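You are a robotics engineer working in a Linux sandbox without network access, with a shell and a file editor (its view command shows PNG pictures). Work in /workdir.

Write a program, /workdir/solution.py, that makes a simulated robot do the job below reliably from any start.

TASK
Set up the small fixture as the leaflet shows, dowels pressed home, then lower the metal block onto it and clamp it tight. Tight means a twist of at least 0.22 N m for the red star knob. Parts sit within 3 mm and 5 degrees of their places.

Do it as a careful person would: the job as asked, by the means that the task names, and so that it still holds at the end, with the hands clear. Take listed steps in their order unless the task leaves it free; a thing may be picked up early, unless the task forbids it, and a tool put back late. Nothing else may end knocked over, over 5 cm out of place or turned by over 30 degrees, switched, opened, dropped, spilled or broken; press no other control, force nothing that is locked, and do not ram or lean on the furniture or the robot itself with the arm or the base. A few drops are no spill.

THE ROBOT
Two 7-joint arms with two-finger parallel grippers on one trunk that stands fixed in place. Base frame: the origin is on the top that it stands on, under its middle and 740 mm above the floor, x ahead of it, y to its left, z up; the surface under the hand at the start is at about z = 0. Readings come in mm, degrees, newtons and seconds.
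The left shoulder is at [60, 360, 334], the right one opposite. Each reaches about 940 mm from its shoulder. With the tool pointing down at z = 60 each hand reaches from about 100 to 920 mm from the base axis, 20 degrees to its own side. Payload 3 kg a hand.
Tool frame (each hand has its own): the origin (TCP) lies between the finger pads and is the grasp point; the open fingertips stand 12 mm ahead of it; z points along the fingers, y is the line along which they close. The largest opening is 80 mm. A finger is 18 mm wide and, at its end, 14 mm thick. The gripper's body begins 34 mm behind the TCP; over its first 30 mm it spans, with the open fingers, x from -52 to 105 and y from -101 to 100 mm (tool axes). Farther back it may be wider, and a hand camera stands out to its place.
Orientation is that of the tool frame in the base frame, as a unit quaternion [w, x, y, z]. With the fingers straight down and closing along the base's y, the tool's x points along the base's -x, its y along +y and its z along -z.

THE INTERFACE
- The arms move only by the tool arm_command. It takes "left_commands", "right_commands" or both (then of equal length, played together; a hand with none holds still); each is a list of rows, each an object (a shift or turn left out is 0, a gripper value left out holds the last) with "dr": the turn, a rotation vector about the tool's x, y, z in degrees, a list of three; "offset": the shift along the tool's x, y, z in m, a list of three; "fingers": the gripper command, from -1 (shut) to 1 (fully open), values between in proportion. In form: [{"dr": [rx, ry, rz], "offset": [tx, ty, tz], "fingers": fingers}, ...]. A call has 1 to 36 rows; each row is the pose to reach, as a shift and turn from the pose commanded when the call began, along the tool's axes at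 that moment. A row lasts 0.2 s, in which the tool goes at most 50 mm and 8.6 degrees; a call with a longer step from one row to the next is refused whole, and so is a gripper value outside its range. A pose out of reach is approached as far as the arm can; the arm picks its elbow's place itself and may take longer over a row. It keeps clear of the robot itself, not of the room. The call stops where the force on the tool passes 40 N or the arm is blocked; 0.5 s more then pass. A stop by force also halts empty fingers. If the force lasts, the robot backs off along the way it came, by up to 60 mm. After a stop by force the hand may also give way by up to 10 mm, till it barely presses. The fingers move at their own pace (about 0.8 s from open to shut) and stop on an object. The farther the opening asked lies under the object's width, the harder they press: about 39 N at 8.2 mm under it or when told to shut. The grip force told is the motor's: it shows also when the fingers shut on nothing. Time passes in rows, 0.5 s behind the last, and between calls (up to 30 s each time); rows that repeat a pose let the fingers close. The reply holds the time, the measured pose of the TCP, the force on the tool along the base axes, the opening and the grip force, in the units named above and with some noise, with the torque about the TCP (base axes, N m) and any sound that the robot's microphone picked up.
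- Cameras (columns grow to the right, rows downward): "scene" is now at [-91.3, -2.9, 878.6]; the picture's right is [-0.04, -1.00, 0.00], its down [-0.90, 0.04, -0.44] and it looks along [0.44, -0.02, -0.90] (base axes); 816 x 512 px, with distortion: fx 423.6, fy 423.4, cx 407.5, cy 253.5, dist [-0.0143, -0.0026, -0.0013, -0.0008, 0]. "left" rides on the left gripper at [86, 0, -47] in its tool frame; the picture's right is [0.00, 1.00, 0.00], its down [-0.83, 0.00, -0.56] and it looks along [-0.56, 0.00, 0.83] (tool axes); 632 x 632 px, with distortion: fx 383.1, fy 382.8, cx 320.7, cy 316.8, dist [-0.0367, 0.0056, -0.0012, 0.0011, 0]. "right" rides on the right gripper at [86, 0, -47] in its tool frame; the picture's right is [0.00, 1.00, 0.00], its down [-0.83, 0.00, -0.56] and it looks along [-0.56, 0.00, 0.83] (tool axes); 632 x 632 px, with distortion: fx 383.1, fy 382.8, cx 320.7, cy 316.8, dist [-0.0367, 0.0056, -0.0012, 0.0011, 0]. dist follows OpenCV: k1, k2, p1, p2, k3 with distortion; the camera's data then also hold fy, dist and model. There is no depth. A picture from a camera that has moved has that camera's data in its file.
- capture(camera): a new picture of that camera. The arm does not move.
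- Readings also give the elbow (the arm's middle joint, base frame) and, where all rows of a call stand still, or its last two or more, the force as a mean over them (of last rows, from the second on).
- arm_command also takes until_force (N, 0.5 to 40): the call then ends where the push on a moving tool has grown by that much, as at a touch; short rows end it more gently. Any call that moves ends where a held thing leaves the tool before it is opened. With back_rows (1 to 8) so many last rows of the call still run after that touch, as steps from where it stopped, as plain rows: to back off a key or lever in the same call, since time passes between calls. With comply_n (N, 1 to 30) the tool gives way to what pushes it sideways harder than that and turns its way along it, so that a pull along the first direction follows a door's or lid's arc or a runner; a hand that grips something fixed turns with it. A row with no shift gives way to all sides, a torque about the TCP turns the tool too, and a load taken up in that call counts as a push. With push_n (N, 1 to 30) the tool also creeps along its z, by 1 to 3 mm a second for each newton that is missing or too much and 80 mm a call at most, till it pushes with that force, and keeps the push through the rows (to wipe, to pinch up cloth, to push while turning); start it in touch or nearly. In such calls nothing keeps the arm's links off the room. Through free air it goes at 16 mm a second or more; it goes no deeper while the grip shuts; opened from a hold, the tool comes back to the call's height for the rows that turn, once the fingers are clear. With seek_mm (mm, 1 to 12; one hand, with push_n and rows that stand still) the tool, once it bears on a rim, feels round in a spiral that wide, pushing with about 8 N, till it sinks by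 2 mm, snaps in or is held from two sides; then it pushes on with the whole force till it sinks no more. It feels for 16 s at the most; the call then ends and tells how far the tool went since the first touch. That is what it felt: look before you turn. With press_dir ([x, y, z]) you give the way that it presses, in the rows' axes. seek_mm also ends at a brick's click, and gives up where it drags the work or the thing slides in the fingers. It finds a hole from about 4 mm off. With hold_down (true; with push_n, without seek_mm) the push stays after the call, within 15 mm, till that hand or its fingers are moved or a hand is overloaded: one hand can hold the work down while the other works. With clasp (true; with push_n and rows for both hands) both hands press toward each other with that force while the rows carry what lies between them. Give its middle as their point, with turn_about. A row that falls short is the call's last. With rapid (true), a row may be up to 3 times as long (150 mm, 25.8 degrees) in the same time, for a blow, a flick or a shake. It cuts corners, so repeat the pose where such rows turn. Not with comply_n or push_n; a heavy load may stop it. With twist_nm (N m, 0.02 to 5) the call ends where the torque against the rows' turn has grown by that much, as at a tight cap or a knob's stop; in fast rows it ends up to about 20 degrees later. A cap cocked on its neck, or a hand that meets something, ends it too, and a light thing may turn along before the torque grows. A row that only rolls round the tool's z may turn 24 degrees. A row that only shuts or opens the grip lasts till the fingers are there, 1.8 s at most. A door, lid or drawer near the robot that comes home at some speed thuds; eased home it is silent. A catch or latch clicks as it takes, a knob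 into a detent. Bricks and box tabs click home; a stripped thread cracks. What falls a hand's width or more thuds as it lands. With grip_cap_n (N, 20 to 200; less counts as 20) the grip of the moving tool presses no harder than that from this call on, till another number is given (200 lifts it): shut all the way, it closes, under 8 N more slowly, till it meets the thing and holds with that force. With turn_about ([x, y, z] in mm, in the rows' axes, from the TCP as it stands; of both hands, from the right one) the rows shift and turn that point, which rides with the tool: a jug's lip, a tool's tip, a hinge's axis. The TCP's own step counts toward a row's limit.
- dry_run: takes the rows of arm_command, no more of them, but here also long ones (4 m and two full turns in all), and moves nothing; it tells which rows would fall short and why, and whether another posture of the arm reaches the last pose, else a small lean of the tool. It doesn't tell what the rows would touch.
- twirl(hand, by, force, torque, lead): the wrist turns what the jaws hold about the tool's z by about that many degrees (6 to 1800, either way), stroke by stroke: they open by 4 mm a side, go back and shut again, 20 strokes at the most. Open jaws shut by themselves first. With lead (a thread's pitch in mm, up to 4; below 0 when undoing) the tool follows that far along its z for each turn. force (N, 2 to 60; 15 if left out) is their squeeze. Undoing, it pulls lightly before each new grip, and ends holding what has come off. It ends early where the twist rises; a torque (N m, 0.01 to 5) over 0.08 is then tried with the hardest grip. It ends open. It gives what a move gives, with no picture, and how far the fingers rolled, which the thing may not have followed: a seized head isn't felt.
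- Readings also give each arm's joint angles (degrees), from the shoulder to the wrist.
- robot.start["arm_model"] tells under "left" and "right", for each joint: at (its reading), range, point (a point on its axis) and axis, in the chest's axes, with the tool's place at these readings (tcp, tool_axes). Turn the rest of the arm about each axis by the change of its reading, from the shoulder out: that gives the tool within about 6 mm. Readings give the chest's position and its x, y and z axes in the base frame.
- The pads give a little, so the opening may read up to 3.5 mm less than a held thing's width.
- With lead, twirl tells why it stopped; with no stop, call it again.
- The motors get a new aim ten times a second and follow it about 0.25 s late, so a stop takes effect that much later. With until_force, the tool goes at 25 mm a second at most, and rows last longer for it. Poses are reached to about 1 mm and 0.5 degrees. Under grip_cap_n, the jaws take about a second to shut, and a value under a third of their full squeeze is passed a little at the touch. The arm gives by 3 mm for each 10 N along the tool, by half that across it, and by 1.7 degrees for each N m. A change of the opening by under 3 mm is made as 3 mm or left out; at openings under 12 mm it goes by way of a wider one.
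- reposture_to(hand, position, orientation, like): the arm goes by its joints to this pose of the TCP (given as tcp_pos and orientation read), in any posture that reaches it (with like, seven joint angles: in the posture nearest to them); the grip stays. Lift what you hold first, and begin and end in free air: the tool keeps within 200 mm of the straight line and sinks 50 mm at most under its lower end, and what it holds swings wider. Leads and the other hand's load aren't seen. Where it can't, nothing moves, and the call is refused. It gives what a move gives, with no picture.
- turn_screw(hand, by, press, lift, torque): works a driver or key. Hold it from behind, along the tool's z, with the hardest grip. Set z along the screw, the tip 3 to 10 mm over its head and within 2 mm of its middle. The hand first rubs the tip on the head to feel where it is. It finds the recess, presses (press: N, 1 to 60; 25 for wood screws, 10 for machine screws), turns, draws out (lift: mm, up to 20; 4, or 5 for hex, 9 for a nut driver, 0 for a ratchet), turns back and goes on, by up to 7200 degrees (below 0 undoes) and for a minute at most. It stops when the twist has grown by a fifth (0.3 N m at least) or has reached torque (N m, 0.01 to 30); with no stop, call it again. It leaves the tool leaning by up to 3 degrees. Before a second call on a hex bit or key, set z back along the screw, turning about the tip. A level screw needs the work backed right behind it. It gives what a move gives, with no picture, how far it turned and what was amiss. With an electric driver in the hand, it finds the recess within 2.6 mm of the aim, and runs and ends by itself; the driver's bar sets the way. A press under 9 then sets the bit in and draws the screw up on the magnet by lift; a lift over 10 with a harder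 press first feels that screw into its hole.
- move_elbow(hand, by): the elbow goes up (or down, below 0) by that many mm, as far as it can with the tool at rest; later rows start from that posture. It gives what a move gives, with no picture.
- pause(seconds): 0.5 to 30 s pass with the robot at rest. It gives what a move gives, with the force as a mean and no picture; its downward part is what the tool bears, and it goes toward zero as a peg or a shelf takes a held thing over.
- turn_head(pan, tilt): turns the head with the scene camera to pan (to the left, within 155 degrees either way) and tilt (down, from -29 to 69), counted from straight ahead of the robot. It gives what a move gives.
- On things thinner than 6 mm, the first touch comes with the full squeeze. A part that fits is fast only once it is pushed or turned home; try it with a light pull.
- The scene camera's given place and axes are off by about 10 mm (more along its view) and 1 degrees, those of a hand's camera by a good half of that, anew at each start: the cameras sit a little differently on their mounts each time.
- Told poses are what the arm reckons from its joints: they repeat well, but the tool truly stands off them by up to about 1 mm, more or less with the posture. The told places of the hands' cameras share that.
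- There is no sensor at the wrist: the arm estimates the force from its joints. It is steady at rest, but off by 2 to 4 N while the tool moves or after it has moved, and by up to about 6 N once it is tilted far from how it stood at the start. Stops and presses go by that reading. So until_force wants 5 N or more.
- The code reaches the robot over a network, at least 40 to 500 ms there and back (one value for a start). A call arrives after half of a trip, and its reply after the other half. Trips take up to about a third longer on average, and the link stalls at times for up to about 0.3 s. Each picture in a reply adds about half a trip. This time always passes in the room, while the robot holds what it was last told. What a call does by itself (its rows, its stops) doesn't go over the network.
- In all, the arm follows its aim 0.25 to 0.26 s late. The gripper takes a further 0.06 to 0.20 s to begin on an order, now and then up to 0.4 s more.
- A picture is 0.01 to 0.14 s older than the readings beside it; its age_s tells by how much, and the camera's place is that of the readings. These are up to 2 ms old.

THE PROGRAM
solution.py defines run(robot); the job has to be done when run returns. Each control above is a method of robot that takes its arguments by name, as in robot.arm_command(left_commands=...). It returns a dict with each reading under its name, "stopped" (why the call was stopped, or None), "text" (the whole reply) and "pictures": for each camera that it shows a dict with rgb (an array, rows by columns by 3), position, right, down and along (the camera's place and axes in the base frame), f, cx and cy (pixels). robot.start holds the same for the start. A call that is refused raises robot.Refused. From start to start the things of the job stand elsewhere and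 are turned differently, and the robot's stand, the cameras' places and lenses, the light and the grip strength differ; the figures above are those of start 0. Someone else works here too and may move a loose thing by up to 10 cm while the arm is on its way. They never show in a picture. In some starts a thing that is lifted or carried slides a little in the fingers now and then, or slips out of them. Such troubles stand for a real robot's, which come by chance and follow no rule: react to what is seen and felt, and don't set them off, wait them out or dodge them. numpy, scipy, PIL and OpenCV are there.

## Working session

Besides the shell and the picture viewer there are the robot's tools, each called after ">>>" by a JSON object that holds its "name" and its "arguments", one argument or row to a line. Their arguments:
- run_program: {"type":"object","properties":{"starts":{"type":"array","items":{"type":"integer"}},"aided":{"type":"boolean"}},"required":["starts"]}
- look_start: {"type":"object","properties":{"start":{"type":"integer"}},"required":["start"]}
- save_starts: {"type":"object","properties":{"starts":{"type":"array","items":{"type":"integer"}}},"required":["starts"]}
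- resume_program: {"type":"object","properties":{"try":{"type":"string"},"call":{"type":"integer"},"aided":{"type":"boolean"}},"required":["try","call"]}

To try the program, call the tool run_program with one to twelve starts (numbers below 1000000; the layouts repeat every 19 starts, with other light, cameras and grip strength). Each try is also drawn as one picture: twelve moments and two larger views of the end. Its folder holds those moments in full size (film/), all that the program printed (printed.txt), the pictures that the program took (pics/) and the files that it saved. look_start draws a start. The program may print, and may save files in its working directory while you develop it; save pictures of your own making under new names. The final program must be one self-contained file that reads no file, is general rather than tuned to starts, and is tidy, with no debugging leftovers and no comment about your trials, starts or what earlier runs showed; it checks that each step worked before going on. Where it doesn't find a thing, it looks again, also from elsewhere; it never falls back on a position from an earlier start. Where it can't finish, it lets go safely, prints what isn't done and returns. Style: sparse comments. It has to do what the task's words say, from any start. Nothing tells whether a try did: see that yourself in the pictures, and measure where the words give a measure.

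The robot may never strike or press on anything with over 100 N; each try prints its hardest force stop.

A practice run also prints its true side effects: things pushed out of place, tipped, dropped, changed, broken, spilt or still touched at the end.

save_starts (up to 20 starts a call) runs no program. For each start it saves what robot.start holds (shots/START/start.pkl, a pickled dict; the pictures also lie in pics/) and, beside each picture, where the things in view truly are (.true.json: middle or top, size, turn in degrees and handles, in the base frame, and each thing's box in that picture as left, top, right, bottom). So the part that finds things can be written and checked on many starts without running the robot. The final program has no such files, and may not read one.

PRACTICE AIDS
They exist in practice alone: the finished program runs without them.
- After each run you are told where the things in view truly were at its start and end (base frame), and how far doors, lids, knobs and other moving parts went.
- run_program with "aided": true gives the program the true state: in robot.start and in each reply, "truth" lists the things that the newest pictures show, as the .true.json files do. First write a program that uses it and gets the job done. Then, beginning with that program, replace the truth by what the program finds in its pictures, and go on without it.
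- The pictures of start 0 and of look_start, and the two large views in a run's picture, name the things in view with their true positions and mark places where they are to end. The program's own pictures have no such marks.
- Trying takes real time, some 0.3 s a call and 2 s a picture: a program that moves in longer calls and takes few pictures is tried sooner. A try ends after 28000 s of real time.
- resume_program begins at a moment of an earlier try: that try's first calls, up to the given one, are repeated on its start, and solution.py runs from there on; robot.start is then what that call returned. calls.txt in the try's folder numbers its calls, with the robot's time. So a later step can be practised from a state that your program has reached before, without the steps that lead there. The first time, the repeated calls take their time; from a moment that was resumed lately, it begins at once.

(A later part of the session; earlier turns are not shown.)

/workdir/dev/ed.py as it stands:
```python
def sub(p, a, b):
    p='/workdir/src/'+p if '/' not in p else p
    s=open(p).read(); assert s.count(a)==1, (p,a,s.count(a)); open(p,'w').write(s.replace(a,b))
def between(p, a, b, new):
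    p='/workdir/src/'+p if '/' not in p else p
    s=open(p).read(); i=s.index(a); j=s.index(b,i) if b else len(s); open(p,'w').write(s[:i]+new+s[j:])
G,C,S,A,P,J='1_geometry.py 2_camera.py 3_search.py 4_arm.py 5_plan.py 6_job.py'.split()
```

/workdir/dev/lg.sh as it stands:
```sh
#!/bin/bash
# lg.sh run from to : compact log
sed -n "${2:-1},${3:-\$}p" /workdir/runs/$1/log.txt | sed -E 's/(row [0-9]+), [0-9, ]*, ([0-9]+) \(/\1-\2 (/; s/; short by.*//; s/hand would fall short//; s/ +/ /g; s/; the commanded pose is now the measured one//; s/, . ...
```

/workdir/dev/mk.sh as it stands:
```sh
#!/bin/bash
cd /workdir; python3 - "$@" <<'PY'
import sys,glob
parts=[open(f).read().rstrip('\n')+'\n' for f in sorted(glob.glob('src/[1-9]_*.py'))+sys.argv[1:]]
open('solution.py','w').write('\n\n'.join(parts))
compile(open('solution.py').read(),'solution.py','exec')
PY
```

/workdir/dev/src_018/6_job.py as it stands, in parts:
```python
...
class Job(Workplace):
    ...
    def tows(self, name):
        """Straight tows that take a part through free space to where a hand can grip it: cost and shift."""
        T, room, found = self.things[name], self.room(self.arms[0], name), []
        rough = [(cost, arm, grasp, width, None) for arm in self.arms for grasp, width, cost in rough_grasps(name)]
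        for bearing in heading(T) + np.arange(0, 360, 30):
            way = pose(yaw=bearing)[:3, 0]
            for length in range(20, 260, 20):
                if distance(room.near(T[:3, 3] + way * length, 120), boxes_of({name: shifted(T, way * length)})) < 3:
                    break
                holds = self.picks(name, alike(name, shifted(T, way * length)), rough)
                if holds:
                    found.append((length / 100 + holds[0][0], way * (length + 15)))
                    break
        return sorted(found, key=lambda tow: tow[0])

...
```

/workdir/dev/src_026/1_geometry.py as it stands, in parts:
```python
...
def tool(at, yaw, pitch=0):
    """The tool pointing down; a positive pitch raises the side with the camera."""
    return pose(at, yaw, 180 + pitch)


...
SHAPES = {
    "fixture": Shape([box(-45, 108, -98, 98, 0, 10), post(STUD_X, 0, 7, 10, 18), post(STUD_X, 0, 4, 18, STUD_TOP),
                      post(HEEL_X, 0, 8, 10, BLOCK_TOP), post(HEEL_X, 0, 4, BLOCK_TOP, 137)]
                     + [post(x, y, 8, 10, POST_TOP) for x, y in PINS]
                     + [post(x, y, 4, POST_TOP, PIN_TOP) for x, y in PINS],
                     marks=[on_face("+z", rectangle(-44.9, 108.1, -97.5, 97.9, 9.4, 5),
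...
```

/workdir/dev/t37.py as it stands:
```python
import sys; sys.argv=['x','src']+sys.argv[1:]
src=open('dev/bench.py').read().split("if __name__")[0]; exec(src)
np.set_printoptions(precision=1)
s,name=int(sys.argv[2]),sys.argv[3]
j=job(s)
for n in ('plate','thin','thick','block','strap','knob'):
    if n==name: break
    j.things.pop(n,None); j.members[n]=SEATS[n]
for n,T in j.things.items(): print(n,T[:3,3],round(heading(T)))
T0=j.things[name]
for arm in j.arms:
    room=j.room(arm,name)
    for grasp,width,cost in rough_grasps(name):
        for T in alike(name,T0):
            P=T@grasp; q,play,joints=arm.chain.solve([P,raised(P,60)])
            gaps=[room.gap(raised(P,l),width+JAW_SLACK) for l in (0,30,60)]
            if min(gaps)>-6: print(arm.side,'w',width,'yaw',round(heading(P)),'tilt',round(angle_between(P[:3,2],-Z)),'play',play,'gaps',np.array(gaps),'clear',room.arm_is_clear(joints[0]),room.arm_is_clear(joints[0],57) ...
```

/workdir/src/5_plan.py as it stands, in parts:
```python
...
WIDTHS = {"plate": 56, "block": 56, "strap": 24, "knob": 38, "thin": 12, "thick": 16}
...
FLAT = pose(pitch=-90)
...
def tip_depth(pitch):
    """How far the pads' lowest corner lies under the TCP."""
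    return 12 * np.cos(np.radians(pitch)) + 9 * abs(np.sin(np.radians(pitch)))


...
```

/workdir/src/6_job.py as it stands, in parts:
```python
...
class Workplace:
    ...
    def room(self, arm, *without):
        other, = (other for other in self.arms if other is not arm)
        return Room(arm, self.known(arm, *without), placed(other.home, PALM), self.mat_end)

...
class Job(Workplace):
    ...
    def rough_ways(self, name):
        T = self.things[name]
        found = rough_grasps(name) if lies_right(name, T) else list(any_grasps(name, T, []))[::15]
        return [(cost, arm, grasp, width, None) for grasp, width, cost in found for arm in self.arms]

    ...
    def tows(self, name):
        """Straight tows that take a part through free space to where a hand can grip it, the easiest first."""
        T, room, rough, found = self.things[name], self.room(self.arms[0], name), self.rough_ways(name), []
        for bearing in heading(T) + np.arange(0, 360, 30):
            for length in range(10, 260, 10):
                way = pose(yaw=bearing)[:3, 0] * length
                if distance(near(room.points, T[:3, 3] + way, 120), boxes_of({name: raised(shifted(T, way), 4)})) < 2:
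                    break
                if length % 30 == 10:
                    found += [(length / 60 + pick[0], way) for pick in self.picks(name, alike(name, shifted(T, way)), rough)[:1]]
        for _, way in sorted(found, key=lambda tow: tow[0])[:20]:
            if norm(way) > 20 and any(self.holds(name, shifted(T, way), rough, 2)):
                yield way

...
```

```bash
cd /workdir && PYTHONPATH=dev python3 - <<'E'
from ed import *
between(P,'''        across = ((0, 0), (20, 8)''','''    elif name == "knob":
        for pitch in (0, 20, 35, 50)''','''        for yaw, skew, pitch in itertools.product((0, 90), (0, 15, -15, 25, -25), (0, 12, 25, 45, 60)):
            at = (0, 0, 1.5 - SHAPES[name].half[0] + tip_depth(pitch))
            width = 28 if yaw else WIDTHS[name] + 8 * bool(skew)
            yield FLAT @ tool(at, yaw + skew, pitch), width, yaw / 45 + (skew / 20) ** 2 + pitch / 40
''')
E
for a in "11 thin" "9 thin" "13 thick" "14 thin"; do echo "== $a"; python3 dev/t37.py $a | grep  "^\(left\|right\)" | awk '{print}' | grep -v "gaps \[-" ; done
```

```text
== 11 thin
left w 20 yaw 13 tilt 0 play [24.7 29.7] gaps [ 7.8 10.4 10.4] clear True True
right w 20 yaw 13 tilt 0 play [17.  22.9] gaps [ 7.8 10.4 10.4] clear True True
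== 9 thin
left w 20 yaw -128 tilt 0 play [ 5.1 13.4] gaps [ 0.2 11.6 26.6] clear True True
left w 20 yaw 52 tilt 0 play [ 4.7 13.4] gaps [ 0.2 11.6 23.1] clear True True
left w 20 yaw -128 tilt 12 play [19.  19.8] gaps [ 3.8 18.3 33.5] clear True True
left w 20 yaw -128 tilt 25 play [32.8 28. ] gaps [ 0.2 12.9 26.6] clear True True
left w 20 yaw -138 tilt 12 play [16.6 17.4] gaps [10.8 27.1 43.6] clear True True
left w 20 yaw 42 tilt 12 play [11.2 19.6] gaps [ 2.5 15.4 30.3] clear True True
left w 28 yaw -8 tilt 12 play [22.6 29.4] gaps [ 0.7 14.2 14.2] clear True True
left w 28 yaw -8 tilt 25 play [40.2 40.2] gaps [ 1.7 14.2 14.2] clear True True
left w 28 yaw 172 tilt 25 play [0. 3.] gaps [ 0.3 14.2 14.2] clear True True
left w 28 yaw 2 tilt 0 play [ 5.1 13.4] gaps [ 0.9 12.3 12.5] clear True True
left w 28 yaw 2 tilt 12 play [20.8 28. ] gaps [ 1.9 15.6 15.6] clear True True
left w 28 yaw -178 tilt 12 play [3.  6.1] gaps [ 3.2 11.8 12.1] clear True True
left w 28 yaw 2 tilt 25 play [37.5 39. ] gaps [ 4.1 22.1 22. ] clear False True
left w 28 yaw -178 tilt 25 play [ 3. 11.] gaps [ 5.5 11.8 11.8] clear True True
right w 20 yaw -128 tilt 0 play [34.1 38.3] gaps [ 0.2 11.6 26.6] clear True True
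right w 20 yaw 52 tilt 0 play [34.1 38.3] gaps [ 0.2 11.6 23.1] clear True True
right w 20 yaw -128 tilt 12 play [14.2 19.7] gaps [ 3.8 18.3 33.5] clear False False
right w 20 yaw -128 tilt 25 play [3. 3.] gaps [ 0.2 12.9 26.6] clear False False
right w 20 yaw -138 tilt 12 play [16.2 21.6] gaps [10.8 27.1 43.6] clear False False
right w 20 yaw 42 tilt 12 play [42.4 49.1] gaps [ 2.5 15.4 30.3] clear True True
right w 28 yaw -8 tilt 12 play [40.4 44.7] gaps [ 0.7 14.2 14.2] clear True True
right w 28 yaw -8 tilt 25 play [40.8 47.6] gaps [ 1.7 14.2 14.2] clear True True
right w 28 yaw 172 tilt 25 play [38.2 40.3] gaps [ 0.3 14.2 14.2] clear True True
right w 28 yaw 2 tilt 0 play [34.1 38.3] gaps [ 0.9 12.3 12.5] clear True True
right w 28 yaw 2 tilt 12 play [43.4 47.6] gaps [ 1.9 15.6 15.6] clear True True
right w 28 yaw -178 tilt 12 play [29.6 33.4] gaps [ 3.2 11.8 12.1] clear True True
right w 28 yaw 2 tilt 25 play [38.9 45.6] gaps [ 4.1 22.1 22. ] clear False True
right w 28 yaw -178 tilt 25 play [32.1 34.4] gaps [ 5.5 11.8 11.8] clear True True
== 13 thick
left w 28 yaw 7 tilt 0 play [16.9 22.8] gaps [ 8.1 14.1 14.1] clear False True
left w 28 yaw 7 tilt 12 play [23.8 29.8] gaps [13.8 13.8 14.6] clear True True
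left w 28 yaw 7 tilt 25 play [35.2 41. ] gaps [ 2.8 14.3 18.6] clear False True
left w 28 yaw -3 tilt 0 play [16.9 22.8] gaps [ 1.2 13.6 26.9] clear False True
left w 28 yaw -3 tilt 12 play [26.5 32.4] gaps [15.2 25.  27.1] clear True True
left w 28 yaw -3 tilt 25 play [39.8 45.4] gaps [ 3.6 18.7 31. ] clear False True
right w 28 yaw 7 tilt 0 play [ 6.7 14.6] gaps [ 8.1 14.1 14.1] clear False True
right w 28 yaw 7 tilt 12 play [20.3 27.5] gaps [13.8 13.8 14.6] clear True True
right w 28 yaw 7 tilt 25 play [35.9 40. ] gaps [ 2.8 14.3 18.6] clear False True
right w 28 yaw -3 tilt 0 play [ 6.7 14.6] gaps [ 1.2 13.6 26.9] clear False True
right w 28 yaw -3 tilt 12 play [18.  25.5] gaps [15.2 25.  27.1] clear True True
right w 28 yaw -3 tilt 25 play [32.4 38.1] gaps [ 3.6 18.7 31. ] clear False True
== 14 thin
left w 28 yaw -3 tilt 12 play [25.4 31.7] gaps [0.3 4.5 4.5] clear True True
left w 28 yaw -3 tilt 25 play [41.1 47. ] gaps [0.8 6.2 5.9] clear False True
left w 28 yaw 7 tilt 12 play [23.1 29.6] gaps [ 1.3 13.4 13.5] clear True True
left w 28 yaw 7 tilt 25 play [37.4 43.5] gaps [ 1.6 16.  22.1] clear False True
right w 28 yaw -3 tilt 12 play [31.8 37. ] gaps [0.3 4.5 4.5] clear True True
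right w 28 yaw -3 tilt 25 play [44.6 49.5] gaps [0.8 6.2 5.9] clear False True
right w 28 yaw 7 tilt 12 play [34.4 39.5] gaps [ 1.3 13.4 13.5] clear True True
right w 28 yaw 7 tilt 25 play [49.1 53.8] gaps [ 1.6 16.  22.1] clear False True
```

```bash
cd /workdir && PYTHONPATH=dev python3 - <<'E'
from ed import *
sub(J,'''        T, room, rough, found = self.things[name], self.room(self.arms[0], name), self.rough_ways(name), []
''','''        T, room, found = self.things[name], self.room(self.arms[0], name), []
        rough = sorted(self.rough_ways(name), key=lambda way: way[0])[:30]
''')
E
dev/mk.sh dev/debug.py; (timeout 570 python3 dev/bench.py src 11 13 0 > dev/b1.txt 2>&1 &  timeout 570 python3 dev/bench.py src  6 9 14 > dev/b2.txt 2>&1; wait); cat dev/b1.txt dev/b2.txt | sort -n
```

```text
0 plate:r15 thin:l7 thick:l7 block:r11 strap:NONE knob:r14(q6 -5) 16s
6 plate:r17 thin:r8 thick:DRAG130>shiftl447>l4 block:l13 strap:r7 knob:l5 121s
9 plate:r12 thin:shiftl241>l6 thick:l6 block:r11 strap:r5 knob:l9 50s
11 plate:l11 thin:shiftr260>r4 thick:shiftl231>l5 block:shiftr434>l7 strap:r9(q6 12) knob:r4 82s
13 plate:r17(q6 9) thin:r7 thick:shiftl336>l7 block:shiftr30>r7 strap:l12 58s
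14 plate:r15 thin:DRAG40>shiftl272>l5 thick:r6 block:r9 strap:l8 knob:shiftr171>l5 79s
```

```bash
cd /workdir && PYTHONPATH=dev python3 - <<'E'
from ed import *
sub(J,'''        T, room, found = self.things[name], self.room(self.arms[0], name), []
        rough = sorted(self.rough_ways(name), key=lambda way: way[0])[:30]
''','''        T, room, rough, found = self.things[name], self.room(self.arms[0], name), self.rough_ways(name), []
''')
E
dev/mk.sh dev/debug.py; (timeout 570 python3 dev/bench.py src 14 0 > dev/b1.txt 2>&1 &  timeout 570 python3 dev/bench.py src  6  > dev/b2.txt 2>&1; wait); cat dev/b1.txt dev/b2.txt | sort -n
```

```text
0 plate:r15 thin:l7 thick:l7 block:r11 strap:DRAG100>r8 knob:r14(q6 -5) 53s
6 plate:r17 thin:r8 thick:DRAG40>shiftr411>r6 block:l13 strap:r7 knob:l5 160s
14 plate:r15 thin:DRAG40>shiftl272>l5 thick:r6 block:r9 strap:l8 knob:shiftr171>l5 103s
```

>>> {"name": "run_program", "arguments": {
  "starts": [1,2,30,31,34,25,32,28],
  "aided": true
}}

```text
start 1: the program ran to its end; ended at 1004 s after 403 calls; force stops 0; side effects: none; picture: runs/027_start1/film.png
truly, at the start (base frame, mm): pallet plate middle [191.0, 182.0, 9.0], turned 170.0 degrees; metal block middle [256.0, -305.0, 29.0], turned 151.0 degrees; clamp strap middle [394.0, -452.0, 6.0], turned 107.0 degrees; thin dowel middle [354.0, 129.0, 6.0], turned 161.0 degrees; thick dowel middle [384.0, 78.0, 8.0], turned -137.0 degrees; red star knob middle [602.0, -300.0, 12.0], turned 88.0 degrees; leaflet middle [587.0, -14.0, 133.0], turned -93.0 degrees; dowel holder middle [415.0, 170.0, 8.0], turned -90.0 degrees
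truly, at the end (base frame, mm): pallet plate middle [325.0, -50.0, 59.0], turned -90.0 degrees; metal block middle [325.0, -50.0, 97.0], turned -90.0 degrees; clamp strap middle [380.0, -50.0, 132.0], turned -90.0 degrees; red star knob middle [387.0, -50.0, 150.0], turned 167.0 degrees
Trouble: the knob is no longer where it was
Done: the block is clamped.

start 2: the program ran to its end; ended at 1106 s after 483 calls; force stops 0; side effects: none; picture: runs/027_start2/film.png
truly, at the start (base frame, mm): pallet plate middle [245.0, 259.0, 9.0], turned 41.0 degrees; metal block middle [147.0, -57.0, 29.0], turned 180.0 degrees; clamp strap middle [179.0, -253.0, 6.0], turned 63.0 degrees; thin dowel middle [301.0, 420.0, 6.0], turned 106.0 degrees; thick dowel middle [168.0, 54.0, 8.0], turned -172.0 degrees; red star knob middle [405.0, -249.0, 12.0], turned 110.0 degrees; leaflet middle [623.0, -6.0, 133.0], turned -88.0 degrees; dowel holder middle [415.0, 270.0, 8.0], turned -90.0 degrees
truly, at the end (base frame, mm): pallet plate middle [325.0, 50.0, 59.0], turned -90.0 degrees; metal block middle [325.0, 49.0, 97.0], turned -90.0 degrees; clamp strap middle [380.0, 50.0, 132.0], turned -90.0 degrees; red star knob middle [387.0, 50.0, 150.0], turned -88.0 degrees
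Trouble: the left arm was stopped on its way: stopped in row 6 (left hand): the held thing left the tool; the commanded pose is now the measured one
Done: the block is clamped.

start 30: the program ran to its end; ended at 2163 s after 827 calls; force stops 0; side effects: none; picture: runs/027_start30/film.png
truly, at the start (base frame, mm): pallet plate middle [155.0, 179.0, 9.0], turned -104.0 degrees; metal block middle [219.0, -314.0, 29.0], turned -59.0 degrees; clamp strap middle [352.0, -403.0, 6.0], turned 81.0 degrees; thin dowel middle [478.0, -48.0, 6.0], turned 128.0 degrees; thick dowel middle [476.0, 53.0, 8.0], turned 0.0 degrees; red star knob middle [559.0, -439.0, 12.0], turned -4.0 degrees; leaflet middle [612.0, -82.0, 133.0], turned -92.0 degrees; dowel holder middle [415.0, 120.0, 8.0], turned -90.0 degrees
truly, at the end (base frame, mm): pallet plate middle [325.0, -100.0, 59.0], turned -90.0 degrees; metal block middle [325.0, -100.0, 97.0], turned -90.0 degrees; clamp strap middle [380.0, -100.0, 132.0], turned -90.0 degrees; red star knob middle [387.0, -100.0, 150.0], turned 135.0 degrees
Trouble: the plate slipped out
Trouble: the thick is no longer where it was
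Trouble: the thick was not lifted
Trouble: the left arm was stopped on its way: stopped in row 13 (left hand): the held thing left the tool; the commanded pose is now the measured one
Trouble: the right arm was stopped on its way: stopped in row 9 (right hand): the held thing left the tool; the commanded pose is now the measured one
Trouble: the right arm was stopped on its way: stopped in row 14 (right hand): the held thing left the tool; the commanded pose is now the measured one
Done: the block is clamped.

start 31: the program ran to its end; ended at 1125 s after 470 calls; force stops 0; side effects: none; picture: runs/027_start31/film.png
truly, at the start (base frame, mm): pallet plate middle [128.0, 173.0, 9.0], turned 113.0 degrees; metal block middle [397.0, -334.0, 29.0], turned -43.0 degrees; clamp strap middle [232.0, -291.0, 6.0], turned -124.0 degrees; thin dowel middle [169.0, -112.0, 6.0], turned 163.0 degrees; thick dowel middle [304.0, 74.0, 8.0], turned -41.0 degrees; red star knob middle [250.0, -482.0, 12.0], turned 168.0 degrees; leaflet middle [567.0, -115.0, 133.0], turned -90.0 degrees; dowel holder middle [365.0, 120.0, 8.0], turned -90.0 degrees
truly, at the end (base frame, mm): pallet plate middle [275.0, -100.0, 59.0], turned -90.0 degrees; metal block middle [274.0, -100.0, 97.0], turned -90.0 degrees; clamp strap middle [330.0, -100.0, 132.0], turned -90.0 degrees; red star knob middle [337.0, -100.0, 150.0], turned -121.0 degrees
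Done: the block is clamped.

start 34: the program ran to its end; ended at 1708 s after 678 calls; force stops 0; side effects: none; picture: runs/027_start34/film.png
truly, at the start (base frame, mm): pallet plate middle [294.0, 335.0, 9.0], turned -85.0 degrees; metal block middle [180.0, -50.0, 29.0], turned 62.0 degrees; clamp strap middle [263.0, -259.0, 6.0], turned 111.0 degrees; thin dowel middle [397.0, 384.0, 6.0], turned 58.0 degrees; thick dowel middle [227.0, 80.0, 8.0], turned -90.0 degrees; red star knob middle [433.0, -175.0, 12.0], turned -29.0 degrees; dowel holder middle [415.0, 270.0, 8.0], turned -90.0 degrees; leaflet middle [597.0, 52.0, 133.0], turned -90.0 degrees
truly, at the end (base frame, mm): pallet plate middle [325.0, 50.0, 59.0], turned -90.0 degrees; metal block middle [325.0, 49.0, 97.0], turned -90.0 degrees; clamp strap middle [380.0, 50.0, 132.0], turned -90.0 degrees; red star knob middle [387.0, 50.0, 150.0], turned -47.0 degrees
Trouble: the left arm was stopped on its way: stopped in row 27 (left hand): the held thing left the tool; the commanded pose is now the measured one
Trouble: the left arm was stopped on its way: stopped in row 17 (left hand): the held thing left the tool; the commanded pose is now the measured one
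Trouble: the left arm was stopped on its way: stopped in row 14 (left hand): the held thing left the tool; the commanded pose is now the measured one
Trouble: the left arm was stopped on its way: stopped in row 12 (left hand): the held thing left the tool; the commanded pose is now the measured one
Done: the block is clamped.

start 25: the program ran to its end; ended at 1225 s after 495 calls; force stops 0; side effects: none; picture: runs/027_start25/film.png
truly, at the start (base frame, mm): pallet plate middle [76.0, 140.0, 9.0], turned -46.0 degrees; metal block middle [205.0, -197.0, 29.0], turned -11.0 degrees; clamp strap middle [343.0, -392.0, 6.0], turned -141.0 degrees; thin dowel middle [298.0, 193.0, 6.0], turned -25.0 degrees; thick dowel middle [210.0, -104.0, 8.0], turned 30.0 degrees; red star knob middle [375.0, -202.0, 12.0], turned -110.0 degrees; leaflet middle [549.0, -33.0, 133.0], turned -97.0 degrees
truly, at the end (base frame, mm): pallet plate middle [275.0, 0.0, 59.0], turned -90.0 degrees; metal block middle [275.0, 0.0, 97.0], turned -90.0 degrees; clamp strap middle [329.0, 0.0, 132.0], turned -90.0 degrees; red star knob middle [337.0, 0.0, 150.0], turned 62.0 degrees
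Trouble: the thin is no longer where it was
Done: the block is clamped.

start 32: the program ran to its end; ended at 1138 s after 463 calls; force stops 0; side effects: none; picture: runs/027_start32/film.png
truly, at the start (base frame, mm): pallet plate middle [160.0, 114.0, 9.0], turned 64.0 degrees; metal block middle [452.0, -390.0, 29.0], turned -89.0 degrees; clamp strap middle [289.0, -302.0, 6.0], turned 9.0 degrees; thin dowel middle [359.0, 199.0, 6.0], turned 75.0 degrees; thick dowel middle [374.0, -55.0, 8.0], turned 22.0 degrees; leaflet middle [524.0, -100.0, 133.0], turned -90.0 degrees; dowel holder middle [315.0, 120.0, 8.0], turned -90.0 degrees
truly, at the end (base frame, mm): pallet plate middle [225.0, -100.0, 59.0], turned -90.0 degrees; metal block middle [225.0, -100.0, 97.0], turned -90.0 degrees; clamp strap middle [280.0, -100.0, 132.0], turned -90.0 degrees; red star knob middle [287.0, -100.0, 150.0], turned 24.0 degrees
Done: the block is clamped.

start 28: the program ran to its end; ended at 926 s after 391 calls; force stops 1, the hardest at 41 N; side effects: none; picture: runs/027_start28/film.png
truly, at the start (base frame, mm): pallet plate middle [124.0, 135.0, 9.0], turned -158.0 degrees; metal block middle [124.0, -136.0, 29.0], turned 171.0 degrees; clamp strap middle [445.0, -322.0, 6.0], turned -162.0 degrees; thin dowel middle [442.0, 173.0, 6.0], turned 157.0 degrees; thick dowel middle [287.0, 338.0, 8.0], turned 83.0 degrees; red star knob middle [264.0, -212.0, 12.0], turned 113.0 degrees; leaflet middle [604.0, 91.0, 133.0], turned -86.0 degrees; dowel holder middle [415.0, 270.0, 8.0], turned -90.0 degrees
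truly, at the end (base frame, mm): pallet plate middle [325.0, 50.0, 59.0], turned -90.0 degrees; metal block middle [325.0, 50.0, 97.0], turned -90.0 degrees; clamp strap middle [380.0, 50.0, 132.0], turned -90.0 degrees; red star knob middle [387.0, 50.0, 150.0], turned 22.0 degrees
Done: the block is clamped.
```

```bash
cd /workdir; cat dev/sum.sh; W=170 dev/sum.sh runs/027_start28 | head -60; grep -n -i "stopped\|force on" runs/027_start28/log.txt | cut -c1-260 | head
```

```text
#!/bin/bash
# summary of a run's log
for d in "$@"; do echo "== $d"; grep -nE "PRINT|> (mount|carry_off|hunt|drag|search|recover|pick)|heard|stopped|REFUSED|darkness" $d/log.txt | grep -v "'until_force': 7} stopped" | sed -E 's/ +/ /g; s/PRINT //' | cut -c1-${W:-170}; done
== runs/027_start28
34: > mount plate
48: > pick right plate <[124.4 134.9 9.2] y-68.0>
67: watch 0.93
75: short 0.2
82: check plate [ 0.3 0. -0.1] 0.1 0.94
83: > mount thin
97: > carry_off thin generator
98: > pick left thin <[442.8 175.5 6. ] y58.4>
113: #113 t219 arm_co l [440.6 439.4 15.1] f [-0.1 -0.1 1. ] o 10.7 q [-25 22 11 148 -32 23 -11] {'until_force': 8} stopped in row 15 (left hand): TOUCH
127: > pick left thin <[437.9 444.1 6. ] y-25.9>
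145: watch 0.89
152: #142 t265 arm_co l [328. 92.8 85.5] f [-0.2 2.4 -0.7] o 10.3 q [ -62 61 66 164 2 4 -109] {'until_force': 8} stopped in row 9 (left hand): TOUCH
153: short 1.2
160: check thin [-0.5 -1.2 0.4] 0.3 0.92
180: #167 t314 arm_co r [326.1 83. 94.1] f [ 1.2 -3.3 18.1] o 0.0 q [ 20 24 37 133 -30 30 -40] heard: snap
185: > mount thick
197: > pick left thick <[287.3 338.1 8. ] y82.7>
217: watch 0.95
224: #201 t381 arm_co l [326.4 8.5 88.3] f [-1.5 -1.6 0.5] o 14.4 q [ 30 33 28 116 -25 81 -179] {'until_force': 8} stopped in row 9 (left hand): TOUCH
225: short 2.4
232: check thick [-0.4 1.7 0.1] 0.4 0.89
250: #224 t430 arm_co r [327.1 15.8 95.4] f [-1.7 -3.6 24.6] o 0.0 q [ 27 14 25 145 -15 23 -174] heard: snap
252: > mount block
267: > pick right block <[ 123.1 -136.8 29.3] y-99.5>
286: watch 0.77
294: short 0.3
301: check block [ 0.5 0.9 -1.6] 1.9 0.77
302: > mount strap
314: > pick right strap <[ 446.5 -322.6 6. ] y-72.0>
332: watch 0.8
340: short 0.7
347: check strap [-0.1 0.7 0.2] 0.5 0.91
348: > mount knob
362: > pick left knob <[ 265.4 -211.6 11.5] y-121.3>
381: watch 1.0
388: #324 t641 arm_co l [387. 48.9 173.3] f [-1.8 1.9 1. ] o 38.4 q [ -48 15 90 145 -25 39 -119] {'until_force': 10} stopped in row 5 (left hand): TOUCH
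389: short 19.7
393: watch 1.0
400: #330 t650 arm_co l [387.2 49.5 173. ] f [-1.6 1.6 0.5] o 38.4 q [ -49 15 90 145 -24 38 -119] {'until_force': 10} stopped in row 5 (left hand): TOUCH
401: short 19.1
402: #331 t656 arm_co l [386.5 49.8 162.1] f [-2.3 0.2 2. ] o 38.4 q [ -43 14 84 146 -24 36 -120] {'push_n': 8, 'seek_mm': 4, 'press_dir': [0.007993792161403807, -0.00202
403: #332 t657 arm_co l [386.5 49.8 162.1] f [-1.3 0.7 2.5] o 38.4 q [ -43 13 84 146 -24 35 -120] {'until_force': 10} stopped in row 3 (left hand): TOUCH
404: short 8.2
411: check knob [-0.8 0.4 -0.4] 0.1 1.0
427: check knob [-1. 0.6 3.9] 0.3 0.9
432: #357 t871 twirl r [387.2 49.7 155.7] f [ 1.8 -0.7 -0.1] o 58.0 q [ 34 12 17 132 -5 36 64] {'by': 720, 'force': 20, 'torque': 0.225, 'lead': 1.25} fingers rolled: 2.0
458: twists [-8. -8. -8.] [ 7. 28. 24. 25. 15. 16. 16. 20. 28. 30. 23. 19. 32. 18. 13. 10. 0. 46. 35. 40. 61.]
464: check knob [-1.1 0.3 2. ] 0.6 1.0
469: Done: the block is clamped.
113:     #113 t219 arm_co l [440.6 439.4  15.1] f [-0.1 -0.1  1. ] o 10.7 q [-25  22  11 148 -32  23 -11] {'until_force': 8} stopped in row 15 (left hand): TOUCH
152:   #142 t265 arm_co l [328.   92.8  85.5] f [-0.2  2.4 -0.7] o 10.3 q [ -62   61   66  164    2    4 -109] {'until_force': 8} stopped in row 9 (left hand): TOUCH
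224:   #201 t381 arm_co l [326.4   8.5  88.3] f [-1.5 -1.6  0.5] o 14.4 q [  30   33   28  116  -25   81 -179] {'until_force': 8} stopped in row 9 (left hand): TOUCH
388:   #324 t641 arm_co l [387.   48.9 173.3] f [-1.8  1.9  1. ] o 38.4 q [ -48   15   90  145  -25   39 -119] {'until_force': 10} stopped in row 5 (left hand): TOUCH
400:   #330 t650 arm_co l [387.2  49.5 173. ] f [-1.6  1.6  0.5] o 38.4 q [ -49   15   90  145  -24   38 -119] {'until_force': 10} stopped in row 5 (left hand): TOUCH
402:   #331 t656 arm_co l [386.5  49.8 162.1] f [-2.3  0.2  2. ] o 38.4 q [ -43   14   84  146  -24   36 -120] {'push_n': 8, 'seek_mm': 4, 'press_dir': [0.007993792161403807, -0.002023947377368189, 0.9999660008839772]} the left tool went since the first touch:
403:   #332 t657 arm_co l [386.5  49.8 162.1] f [-1.3  0.7  2.5] o 38.4 q [ -43   13   84  146  -24   35 -120] {'until_force': 10} stopped in row 3 (left hand): TOUCH
432:   #357 t871 twirl r [387.2  49.7 155.7] f [ 1.8 -0.7 -0.1] o 58.0 q [ 34  12  17 132  -5  36  64] {'by': 720, 'force': 20, 'torque': 0.225, 'lead': 1.25} fingers rolled: 2.0 | strokes: 2 | stopped: the twist at the wrist rose to the torque asked for
```

```bash
cd /workdir && W=150 dev/sum.sh runs/027_start30 | head -170
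```

```text
== runs/027_start30
35: > mount plate
46: > pick left plate <[156. 178.8 9.2] y-13.9>
64: watch 0.91
68: #71 t145 arm_co l [ 324.9 -129.3 88.5] f [ 0.3 -1.2 -1. ] o 39.1 q [ 28 48 44 99 -41 82 0] {'until_force': 12} stopped in row 5 (left hand): the h
69: Trouble: the plate slipped out
70: > recover plate
74: > mount plate
82: > hunt plate [ 334.7 -100.9 14. ] list
92: best False <[ 326. -100.3 59. ] y-0.3> [ 1.1 -0.1 100. ] q 0.92
95: > mount thin
115: > carry_off thin generator
116: > pick right thin <[480. -46.8 6. ] y30.3>
131: #129 t285 arm_co r [280.2 160.8 13. ] f [-1.6 1.7 0. ] o 11.0 q [ 24 48 41 117 -55 36 -23] {'until_force': 8} stopped in row 16 (right hand): TOU
153: > pick left thin <[282.4 157.8 6. ] y-54.8>
171: watch 0.85
178: #166 t358 arm_co l [327.4 -58.3 88.1] f [0.6 0.9 1. ] o 10.3 q [-22 55 55 148 -33 -11 -55] {'until_force': 8} stopped in row 8 (left hand): TOUCH
179: short 2.5
186: check thin [ 0.4 -0.3 0.1] 0.4 0.77
201: #185 t396 arm_co l [325.3 -65.6 95. ] f [ 2.6 1.9 17.4] o 0.0 q [ 9 25 45 135 -36 31 -156] heard: snap
207: > mount thick
224: > pick left thick <[476.8 53.3 8. ] y-174.2>
230: Trouble: the thick is no longer where it was
231: > recover thick
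235: > mount thick
243: > hunt thick [474.2 -1.3 8. ] list
253: best False <[478. 2.2 8. ] y120.5> [-100. 0. -0.] q 0.49
254: best True <[475. 0.3 9.1] y-21.8> [-99.4 -5.1 10.1] q 0.58
267: > pick right thick <[475.3 0.5 8. ] y157.3>
278: #256 t575 arm_co r [464.5 3.1 41.3] f [-1.3 1.1 -0.5] o 0.0 q [ 14 35 33 126 -91 47 -42] stopped in row 6 (right hand): the held thing left the t
279: Trouble: the thick was not lifted
280: > recover thick
284: > mount thick
292: > hunt thick [475.3 0.5 8. ] list
302: best False <[461.9 3. 8. ] y164.9> [-100. -0. 0.] q 0.50
303: best True <[462. 2.9 8.4] y-18.3> [-98.9 -13.2 7.4] q 0.55
305: > hunt thick [ 176.7 -374. 10. ] list
324: > carry_off thick generator
325: > pick right thick <[460.9 3.4 8. ] y-16.6>
341: #315 t721 arm_co r [280.2 120.4 15.1] f [-1.3 -0.5 2. ] o 14.8 q [ 24 45 42 119 -57 48 -12] {'until_force': 8} stopped in row 15 (right hand): TO
361: > pick left thick <[284.1 119.1 8. ] y-61.2>
377: #347 t796 arm_co l [304.9 19.7 101.1] f [ 0.4 0.5 -2. ] o 0.0 q [ -8 15 58 150 -36 28 -47] stopped in row 13 (left hand): the held thing left the
378: Trouble: the left arm was stopped on its way: stopped in row 13 (left hand): the held thing left the tool; the commanded pose is now the measured
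379: > recover thick
383: > mount thick
393: > hunt thick [302.5 16.7 8. ] list
403: best False <[295.3 17. 8. ] y36.5> [-100. 0. 0.] q 0.58
404: best True <[293.6 17.5 11.6] y46.1> [-87.4 -4.7 48.4] q 0.45
428: > carry_off thick generator
429: > pick right thick <[294.6 19.3 8. ] y30.5>
445: #411 t944 arm_co r [240.1 120.8 16.4] f [-0.3 -1.3 1. ] o 28.5 q [ 29 42 35 120 -8 43 51] {'until_force': 8} stopped in row 16 (right hand): TOUC
463: > pick left thick <[242.1 120.5 8. ] y-60.2>
483: watch 0.93
490: #447 t1032 arm_co l [ 327.4 -140.1 87.2] f [ 1. -0.7 0. ] o 14.8 q [ 36 73 53 62 -46 121 -168] {'until_force': 8} stopped in row 9 (left hand): T
491: short 2.7
498: check thick [-0.1 0.5 -0.2] 0.4 0.85
515: #468 t1072 arm_co l [ 324.6 -133.4 94. ] f [ 0.4 1. 21.8] o 0.0 q [ 21 32 40 124 -35 36 -34] heard: snap
518: > mount block
532: > carry_off block generator
540: > pick right block <[ 218.7 -315.3 28.8] y30.8>
556: #507 t1180 arm_co r [212.1 99.2 46.2] f [-0.9 -3. -6. ] o 55.9 q [-49 -47 118 141 116 66 42] {'until_force': 8} stopped in row 16 (right hand): T
583: > pick left block <[199.9 120.9 28.8] y30.7>
602: watch 0.91
610: short -0.3
617: check block [ 0.2 -0.6 0. ] 0.4 0.89
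618: > mount strap
629: > pick right strap <[ 353.8 -403.8 6. ] y170.8>
648: watch 0.79
655: #582 t1342 arm_co r [379.6 -99.5 142.2] f [-1.8 0.8 -0.6] o 23.6 q [ 3 -3 32 159 -54 12 -93] {'until_force': 10} stopped in row 26 (right hand): 
656: short 0.0
663: check strap [ 0.3 0.3 -0.6] 0.5 0.94
664: > mount knob
676: > pick right knob <[ 560.5 -439.8 11.5] y-166.6>
692: #609 t1400 arm_co r [ 523.6 -370. 160.2] f [-0.4 -1.6 1.1] o 0.0 q [ -61 6 59 144 -9 33 -149] heard: thud | stopped in row 9 (right hand): the he
693: Trouble: the right arm was stopped on its way: stopped in row 9 (right hand): the held thing left the tool; the commanded pose is now the measure
694: > recover knob
698: > mount knob
710: > hunt knob [ 532.8 -385.8 11.5] list
719: best False <[ 534.4 -387. 12.5] y18.3> [ 0.1 -1.8 100. ] q 0.77
732: > pick right knob <[ 534.2 -387.3 11.5] y54.9>
747: #656 t1491 arm_co r [ 449.8 -180.5 166.4] f [-0.6 -1.4 0.4] o 0.0 q [-11 -4 36 151 4 32 6] heard: thud | stopped in row 14 (right hand): the held
748: Trouble: the right arm was stopped on its way: stopped in row 14 (right hand): the held thing left the tool; the commanded pose is now the measur
749: > recover knob
753: > mount knob
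760: > hunt knob [ 460.9 -177.8 11.5] list
769: best False <[ 465.9 -182.8 16.3] y-39.0> [ -1.7 -16.7 -98.6] q 0.49
770: best True <[ 464.5 -184.3 16.1] y132.2> [-30.4 59.5 74.4] q 0.84
773: > carry_off knob takewhile
775: > carry_off knob _tee
777: > drag knob
780: #682 t1591 arm_co r [ 465.6 -184.8 48.9] f [-0.7 -1.5 -0.6] o 0.0 q [ -3 22 23 139 1 32 36] {'until_force': 6} stopped in row 16 (right hand): TO
788: > hunt knob [ 455.6 -194.4 11.5] list
799: best False <[ 458.7 -194.8 18.6] y-64.3> [-62.1 78.4 2.3] q 0.44
800: best True <[ 461. -198.2 16.8] y-20.9> [-26.4 63.1 72.9] q 0.83
803: > carry_off knob takewhile
805: > carry_off knob _tee
807: > drag knob
812: #713 t1725 arm_co r [ 461.8 -198.4 48.4] f [-1.8 -1.9 1.5] o 0.0 q [-14 23 30 141 -5 31 41] {'until_force': 6} stopped in row 15 (right hand): TO
820: > hunt knob [ 457.9 -201.5 11.5] list
830: best False <[ 457.7 -202.7 12.5] y-13.8> [ -0.9 0.2 100. ] q 0.75
844: > carry_off knob generator
845: > pick right knob <[ 458.6 -202.7 11.5] y-13.8>
860: #760 t1855 arm_co r [ 400.2 -280.4 17.8] f [-0.9 -2.2 1.9] o 37.6 q [-28 24 33 150 -17 31 29] {'until_force': 8} stopped in row 16 (right hand): 
876: > pick left knob <[ 398.6 -280.9 11.5] y136.9>
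896: watch 0.91
903: #794 t1936 arm_co l [388.1 -99.9 161.3] f [0.6 0.1 0.6] o 38.4 q [ 42 17 13 124 -6 39 59] {'until_force': 10} stopped in row 14 (left hand): TOUC
904: short 9.6
911: check knob [-0.5 0.1 -0.6] 0.3 1.0
916: check knob [0.1 1.4 3.9] 0.4 1.0
921: #807 t2124 twirl l [ 387. -100.7 155.3] f [ 0.8 -0.2 -0.7] o 55.5 q [ 23 20 32 124 -16 40 -35] {'by': 720, 'force': 20, 'torque': 0.225, 'lead': 
935: twists [-3. -4. -4.] [10. 26. 22. 4. 17. 24. 46. 49. 53.]
941: check knob [0.5 1. 1.4] 0.3 0.97
944: Done: the block is clamped.
```

```bash
cd /workdir && W=190 dev/lg.sh 027_start28 163 184; W=190 dev/lg.sh 027_start28 428 466 | cut -c1-230
```

```text
#148 t279 l [430. 618.2 399.2] f [-0.5 0.1 -1.2] o 20.2 q [-102 -37 54 127 30 78 -60] 
#149 t280 l [428.5 618.2 399.8] f [-0.5 0.6 -1.1] o 20.2 q [-101 -37 54 128 30 78 -60] 
#150 t282 move_e l [428.6 618. 400.1] f [ 0.2 0.2 -0.6] o 20.2 q [-44 -20 8 129 3 70 -38] {'by': 400} left hand out of reach, approached as far as the arm can: row 1
#152 t284 r [ 428.4 -618.1 400.3] f [-0.1 -0.9 -0.1] o 0.0 q [-39 -20 4 129 1 70 -36] 
#154 t293 r [342. -24.4 173.6] f [ 0.1 -0.5 -0.2] o 0.0 q [ 8 -4 42 149 4 34 -55] 
#155 t295 r [326.4 82.1 118.5] f [ 1.5 -1. 0.9] o 0.0 q [ 17 21 40 133 -25 33 -43] 
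#156 t297 r [326.6 82.6 107.8] f [ 1. -2.3 0.8] o 0.0 q [ 18 23 39 133 -27 32 -42] 
#157 t299 r [326.9 83.3 101.9] f [-0.8 -3.7 7.3] o 0.0 q [ 18 23 38 133 -28 31 -41] 
#158 t301 r [326.6 83. 100.6] f [-1.1 -2.8 7.7] o 0.0 q [ 19 24 38 133 -28 31 -41] 
#159 t302 r [326.2 83. 100.2] f [-0.4 -3.1 9.3] o 0.0 q [ 19 24 38 133 -29 31 -40] 
#160 t304 r [326.9 83.3 99.7] f [-1.1 -3.4 11.3] o 0.0 q [ 19 24 38 133 -29 30 -40] 
#161 t305 r [326.6 83.6 99.3] f [-0.3 -4.3 13.7] o 0.0 q [ 19 24 38 133 -29 30 -40] 
#162 t306 r [326.1 83. 99.1] f [-0.1 -4.1 16.3] o 0.0 q [ 19 24 38 133 -29 30 -40] 
#163 t308 r [326.2 82.9 98.7] f [-0.3 -3.9 18.4] o 0.0 q [ 19 24 38 133 -29 30 -40] 
#164 t309 r [326.2 82.9 98.7] f [-0.6 -4. 19.4] o 0.0 q [ 19 24 38 133 -29 30 -40] 
#165 t311 r [326.4 83. 96.5] f [-0.3 -3.1 16.7] o 0.0 q [ 19 24 37 133 -29 30 -40] 
#166 t312 r [326.2 83.1 96.5] f [ 0.7 -4.3 21.2] o 0.0 q [ 19 24 37 133 -30 30 -40] 
#167 t314 r [326.1 83. 94.1] f [ 1.2 -3.3 18.1] o 0.0 q [ 20 24 37 133 -30 30 -40] heard: snap
#168 t315 r [326.1 83.1 94.1] f [ 0.6 -4.3 21.6] o 0.0 q [ 20 24 37 133 -30 30 -39] 
#169 t317 r [326.2 83. 94.1] f [ 0.8 -2.3 23.5] o 0.0 q [ 20 24 37 133 -30 30 -40] 
#170 t318 r [326.2 83. 94.1] f [ 0.3 -3. 26.1] o 0.0 q [ 20 24 37 133 -30 30 -40] 
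#171 t320 r [324.5 80.8 123.2] f [ 0.8 -0.1 0. ] o 0.0 q [ 16 20 41 134 -24 33 -44] 
#353 t697 r [388.5 49.6 161.8] f [-0.1 -1.7 -0.7] o 57.6 q [ 0 18 50 131 -22 40 67] {'until_force': 12} 
#354 t750 twirl r [387.3 50. 160.3] f [ 0. -1.3 1.4] o 58.3 q [ 22 13 29 132 -9 37 58] {'by': 720, 'force': 20, 'torque': 0.225, 'lead': 1.25} fingers rolled: 720.0 | strokes: 5
#355 t804 twirl r [386.1 49.9 157.9] f [ 0.3 -0.3 0.2] o 58.3 q [ 30 12 21 132 -6 36 57] {'by': 720, 'force': 20, 'torque': 0.225, 'lead': 1.25} fingers rolled: 720.0 | strokes: 5
#356 t858 twirl r [386.9 50.2 155. ] f [ 0.1 -1. 0.6] o 58.3 q [ 33 13 18 132 -5 36 56] {'by': 720, 'force': 20, 'torque': 0.225, 'lead': 1.25} fingers rolled: 720.0 | strokes: 5
#357 t871 twirl r [387.2 49.7 155.7] f [ 1.8 -0.7 -0.1] o 58.0 q [ 34 12 17 132 -5 36 64] {'by': 720, 'force': 20, 'torque': 0.225, 'lead': 1.25} fingers rolled: 2.0 | strokes: 2 | stopped: 
#358 t872 pause r [387.2 49.7 155.7] f [ 1.7 -0.6 0.1] o 58.0 q [ 34 12 17 132 -5 36 64] {'seconds': 0.5} 
#359 t873 pause r [387.2 49.7 155.7] f [ 1.7 -0.6 0. ] o 58.0 q [ 34 12 17 132 -5 36 64] {'seconds': 0.5} 
#360 t874 pause r [387.2 49.7 155.7] f [ 1.7 -0.7 -0.1] o 58.0 q [ 34 12 17 132 -5 36 64] {'seconds': 0.5} 
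#361 t876 r [387.3 49.7 155.7] f [ 1.3 -1.4 0. ] o 37.9 q [ 34 12 17 132 -5 36 64] 
#362 t878 r [387.2 49.7 155.7] f [ 2.4 -0.2 -0.2] o 37.9 q [ 34 12 17 133 -5 36 66] 
#363 t879 r [387.2 49.7 155.7] f [ 0.1 -2.2 1.6] o 37.9 q [ 34 12 17 133 -4 36 68] 
#364 t881 r [387.2 49.7 155.7] f [-0.4 -3.6 0.8] o 37.9 q [ 34 12 16 133 -4 36 70] 
#365 t882 r [387.2 49.7 155.7] f [ 1.2 0.2 -0.3] o 37.9 q [ 35 12 16 133 -4 36 72] 
#366 t884 r [387.3 49.6 155.7] f [ 2.2 0.7 -0.2] o 37.9 q [ 35 12 16 133 -4 35 74] 
#367 t885 r [387.4 49.6 155.7] f [-0.4 -2.5 0.2] o 37.9 q [ 35 12 16 133 -4 36 75] 
#368 t887 r [387.5 49.5 155.7] f [ 0.9 -1.2 0.1] o 37.9 q [ 36 12 15 133 -4 35 78] 
#369 t888 r [387.6 49.5 155.7] f [ 1.4 -2.2 1.2] o 37.9 q [ 36 12 15 133 -4 35 79] 
#370 t890 r [387.6 49.5 155.7] f [ 3.5 -2.6 1.7] o 37.9 q [ 36 12 15 133 -4 35 81] 
#371 t891 r [387.7 49.5 155.8] f [7.1 0.3 0. ] o 37.9 q [ 36 12 15 133 -4 35 83] 
#372 t893 r [387.9 49.3 155.8] f [ 2. -2.7 2.4] o 37.8 q [ 36 12 14 133 -4 35 85] 
#373 t894 r [388.2 49. 155.8] f [ 5.2 0.1 -0.1] o 37.6 q [ 37 12 14 133 -4 35 87] 
#374 t896 r [388.6 48.7 156. ] f [ 5.4 -5. 0. ] o 37.5 q [ 37 12 14 133 -4 35 89] 
#375 t897 r [389. 48.3 155.9] f [ 4.4 -7.7 3.3] o 37.4 q [ 37 12 14 133 -4 35 91] 
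#376 t898 r [389.5 47.9 155.8] f [ 5.9 -5.3 1.1] o 37.0 q [ 37 12 13 133 -3 35 93] 
#377 t900 r [389.8 47.5 155.9] f [ 3.6 -9.8 1.6] o 36.8 q [ 38 12 13 133 -4 35 95] 
#378 t901 r [389.5 47.8 156. ] f [ 5.5 -8.5 0.9] o 36.1 q [ 38 12 13 132 -3 36 98] 
#379 t903 r [389.3 47.9 156. ] f [ 4. -10.2 0. ] o 36.1 q [ 38 12 13 132 -4 36 99] 
#380 t904 r [389.3 47.9 156. ] f [ 4. -8.3 0. ] o 36.1 q [ 38 12 12 132 -4 36 100] 
#381 t906 r [389.2 47.8 156. ] f [ 2.4 -9.6 -0.7] o 36.1 q [ 38 12 12 132 -3 36 102] 
#382 t907 r [389. 47.9 156. ] f [ 2. -11.5 2.9] o 36.1 q [ 39 12 12 133 -3 36 104] 
PRINT twists [-8. -8. -8.] [ 7. 28. 24. 25. 15. 16. 16. 20. 28. 30. 23. 19. 32. 18. 13. 10. 0. 46. 35. 40. 61.]
#383 t909 r [389. 47.9 156. ] f [-0.4 -2.6 -0.6] o 58.2 q [ 39 12 12 133 -3 36 104] 
#384 t911 r [385.4 51.6 155.5] f [ 1.4 -1. 0.3] o 58.2 q [ 34 12 17 132 -5 36 65] 
#385 t913 r [385.2 51.5 200.7] f [-0.7 -0.4 0.2] o 58.2 q [ 34 7 18 131 -2 42 64] 
> confirm right knob <[ 62. 0. 149.5] y-0.0>
pic 053 right #386 ([387.0, 50.0, 150.0], 22.0, 0)
PRINT check knob [-1.1 0.3 2. ] 0.6 1.0
#388 t922 r [ 427.3 -619.2 397.4] f [ 0.4 -0.8 -0.1] o 58.2 q [ 0 -23 -31 129 -12 71 -24] 
#389 t923 r [ 428.3 -617.9 399.6] f [ 0.2 -1.1 -0.5] o 58.2 q [ 0 -23 -31 129 -12 72 -25] 
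```

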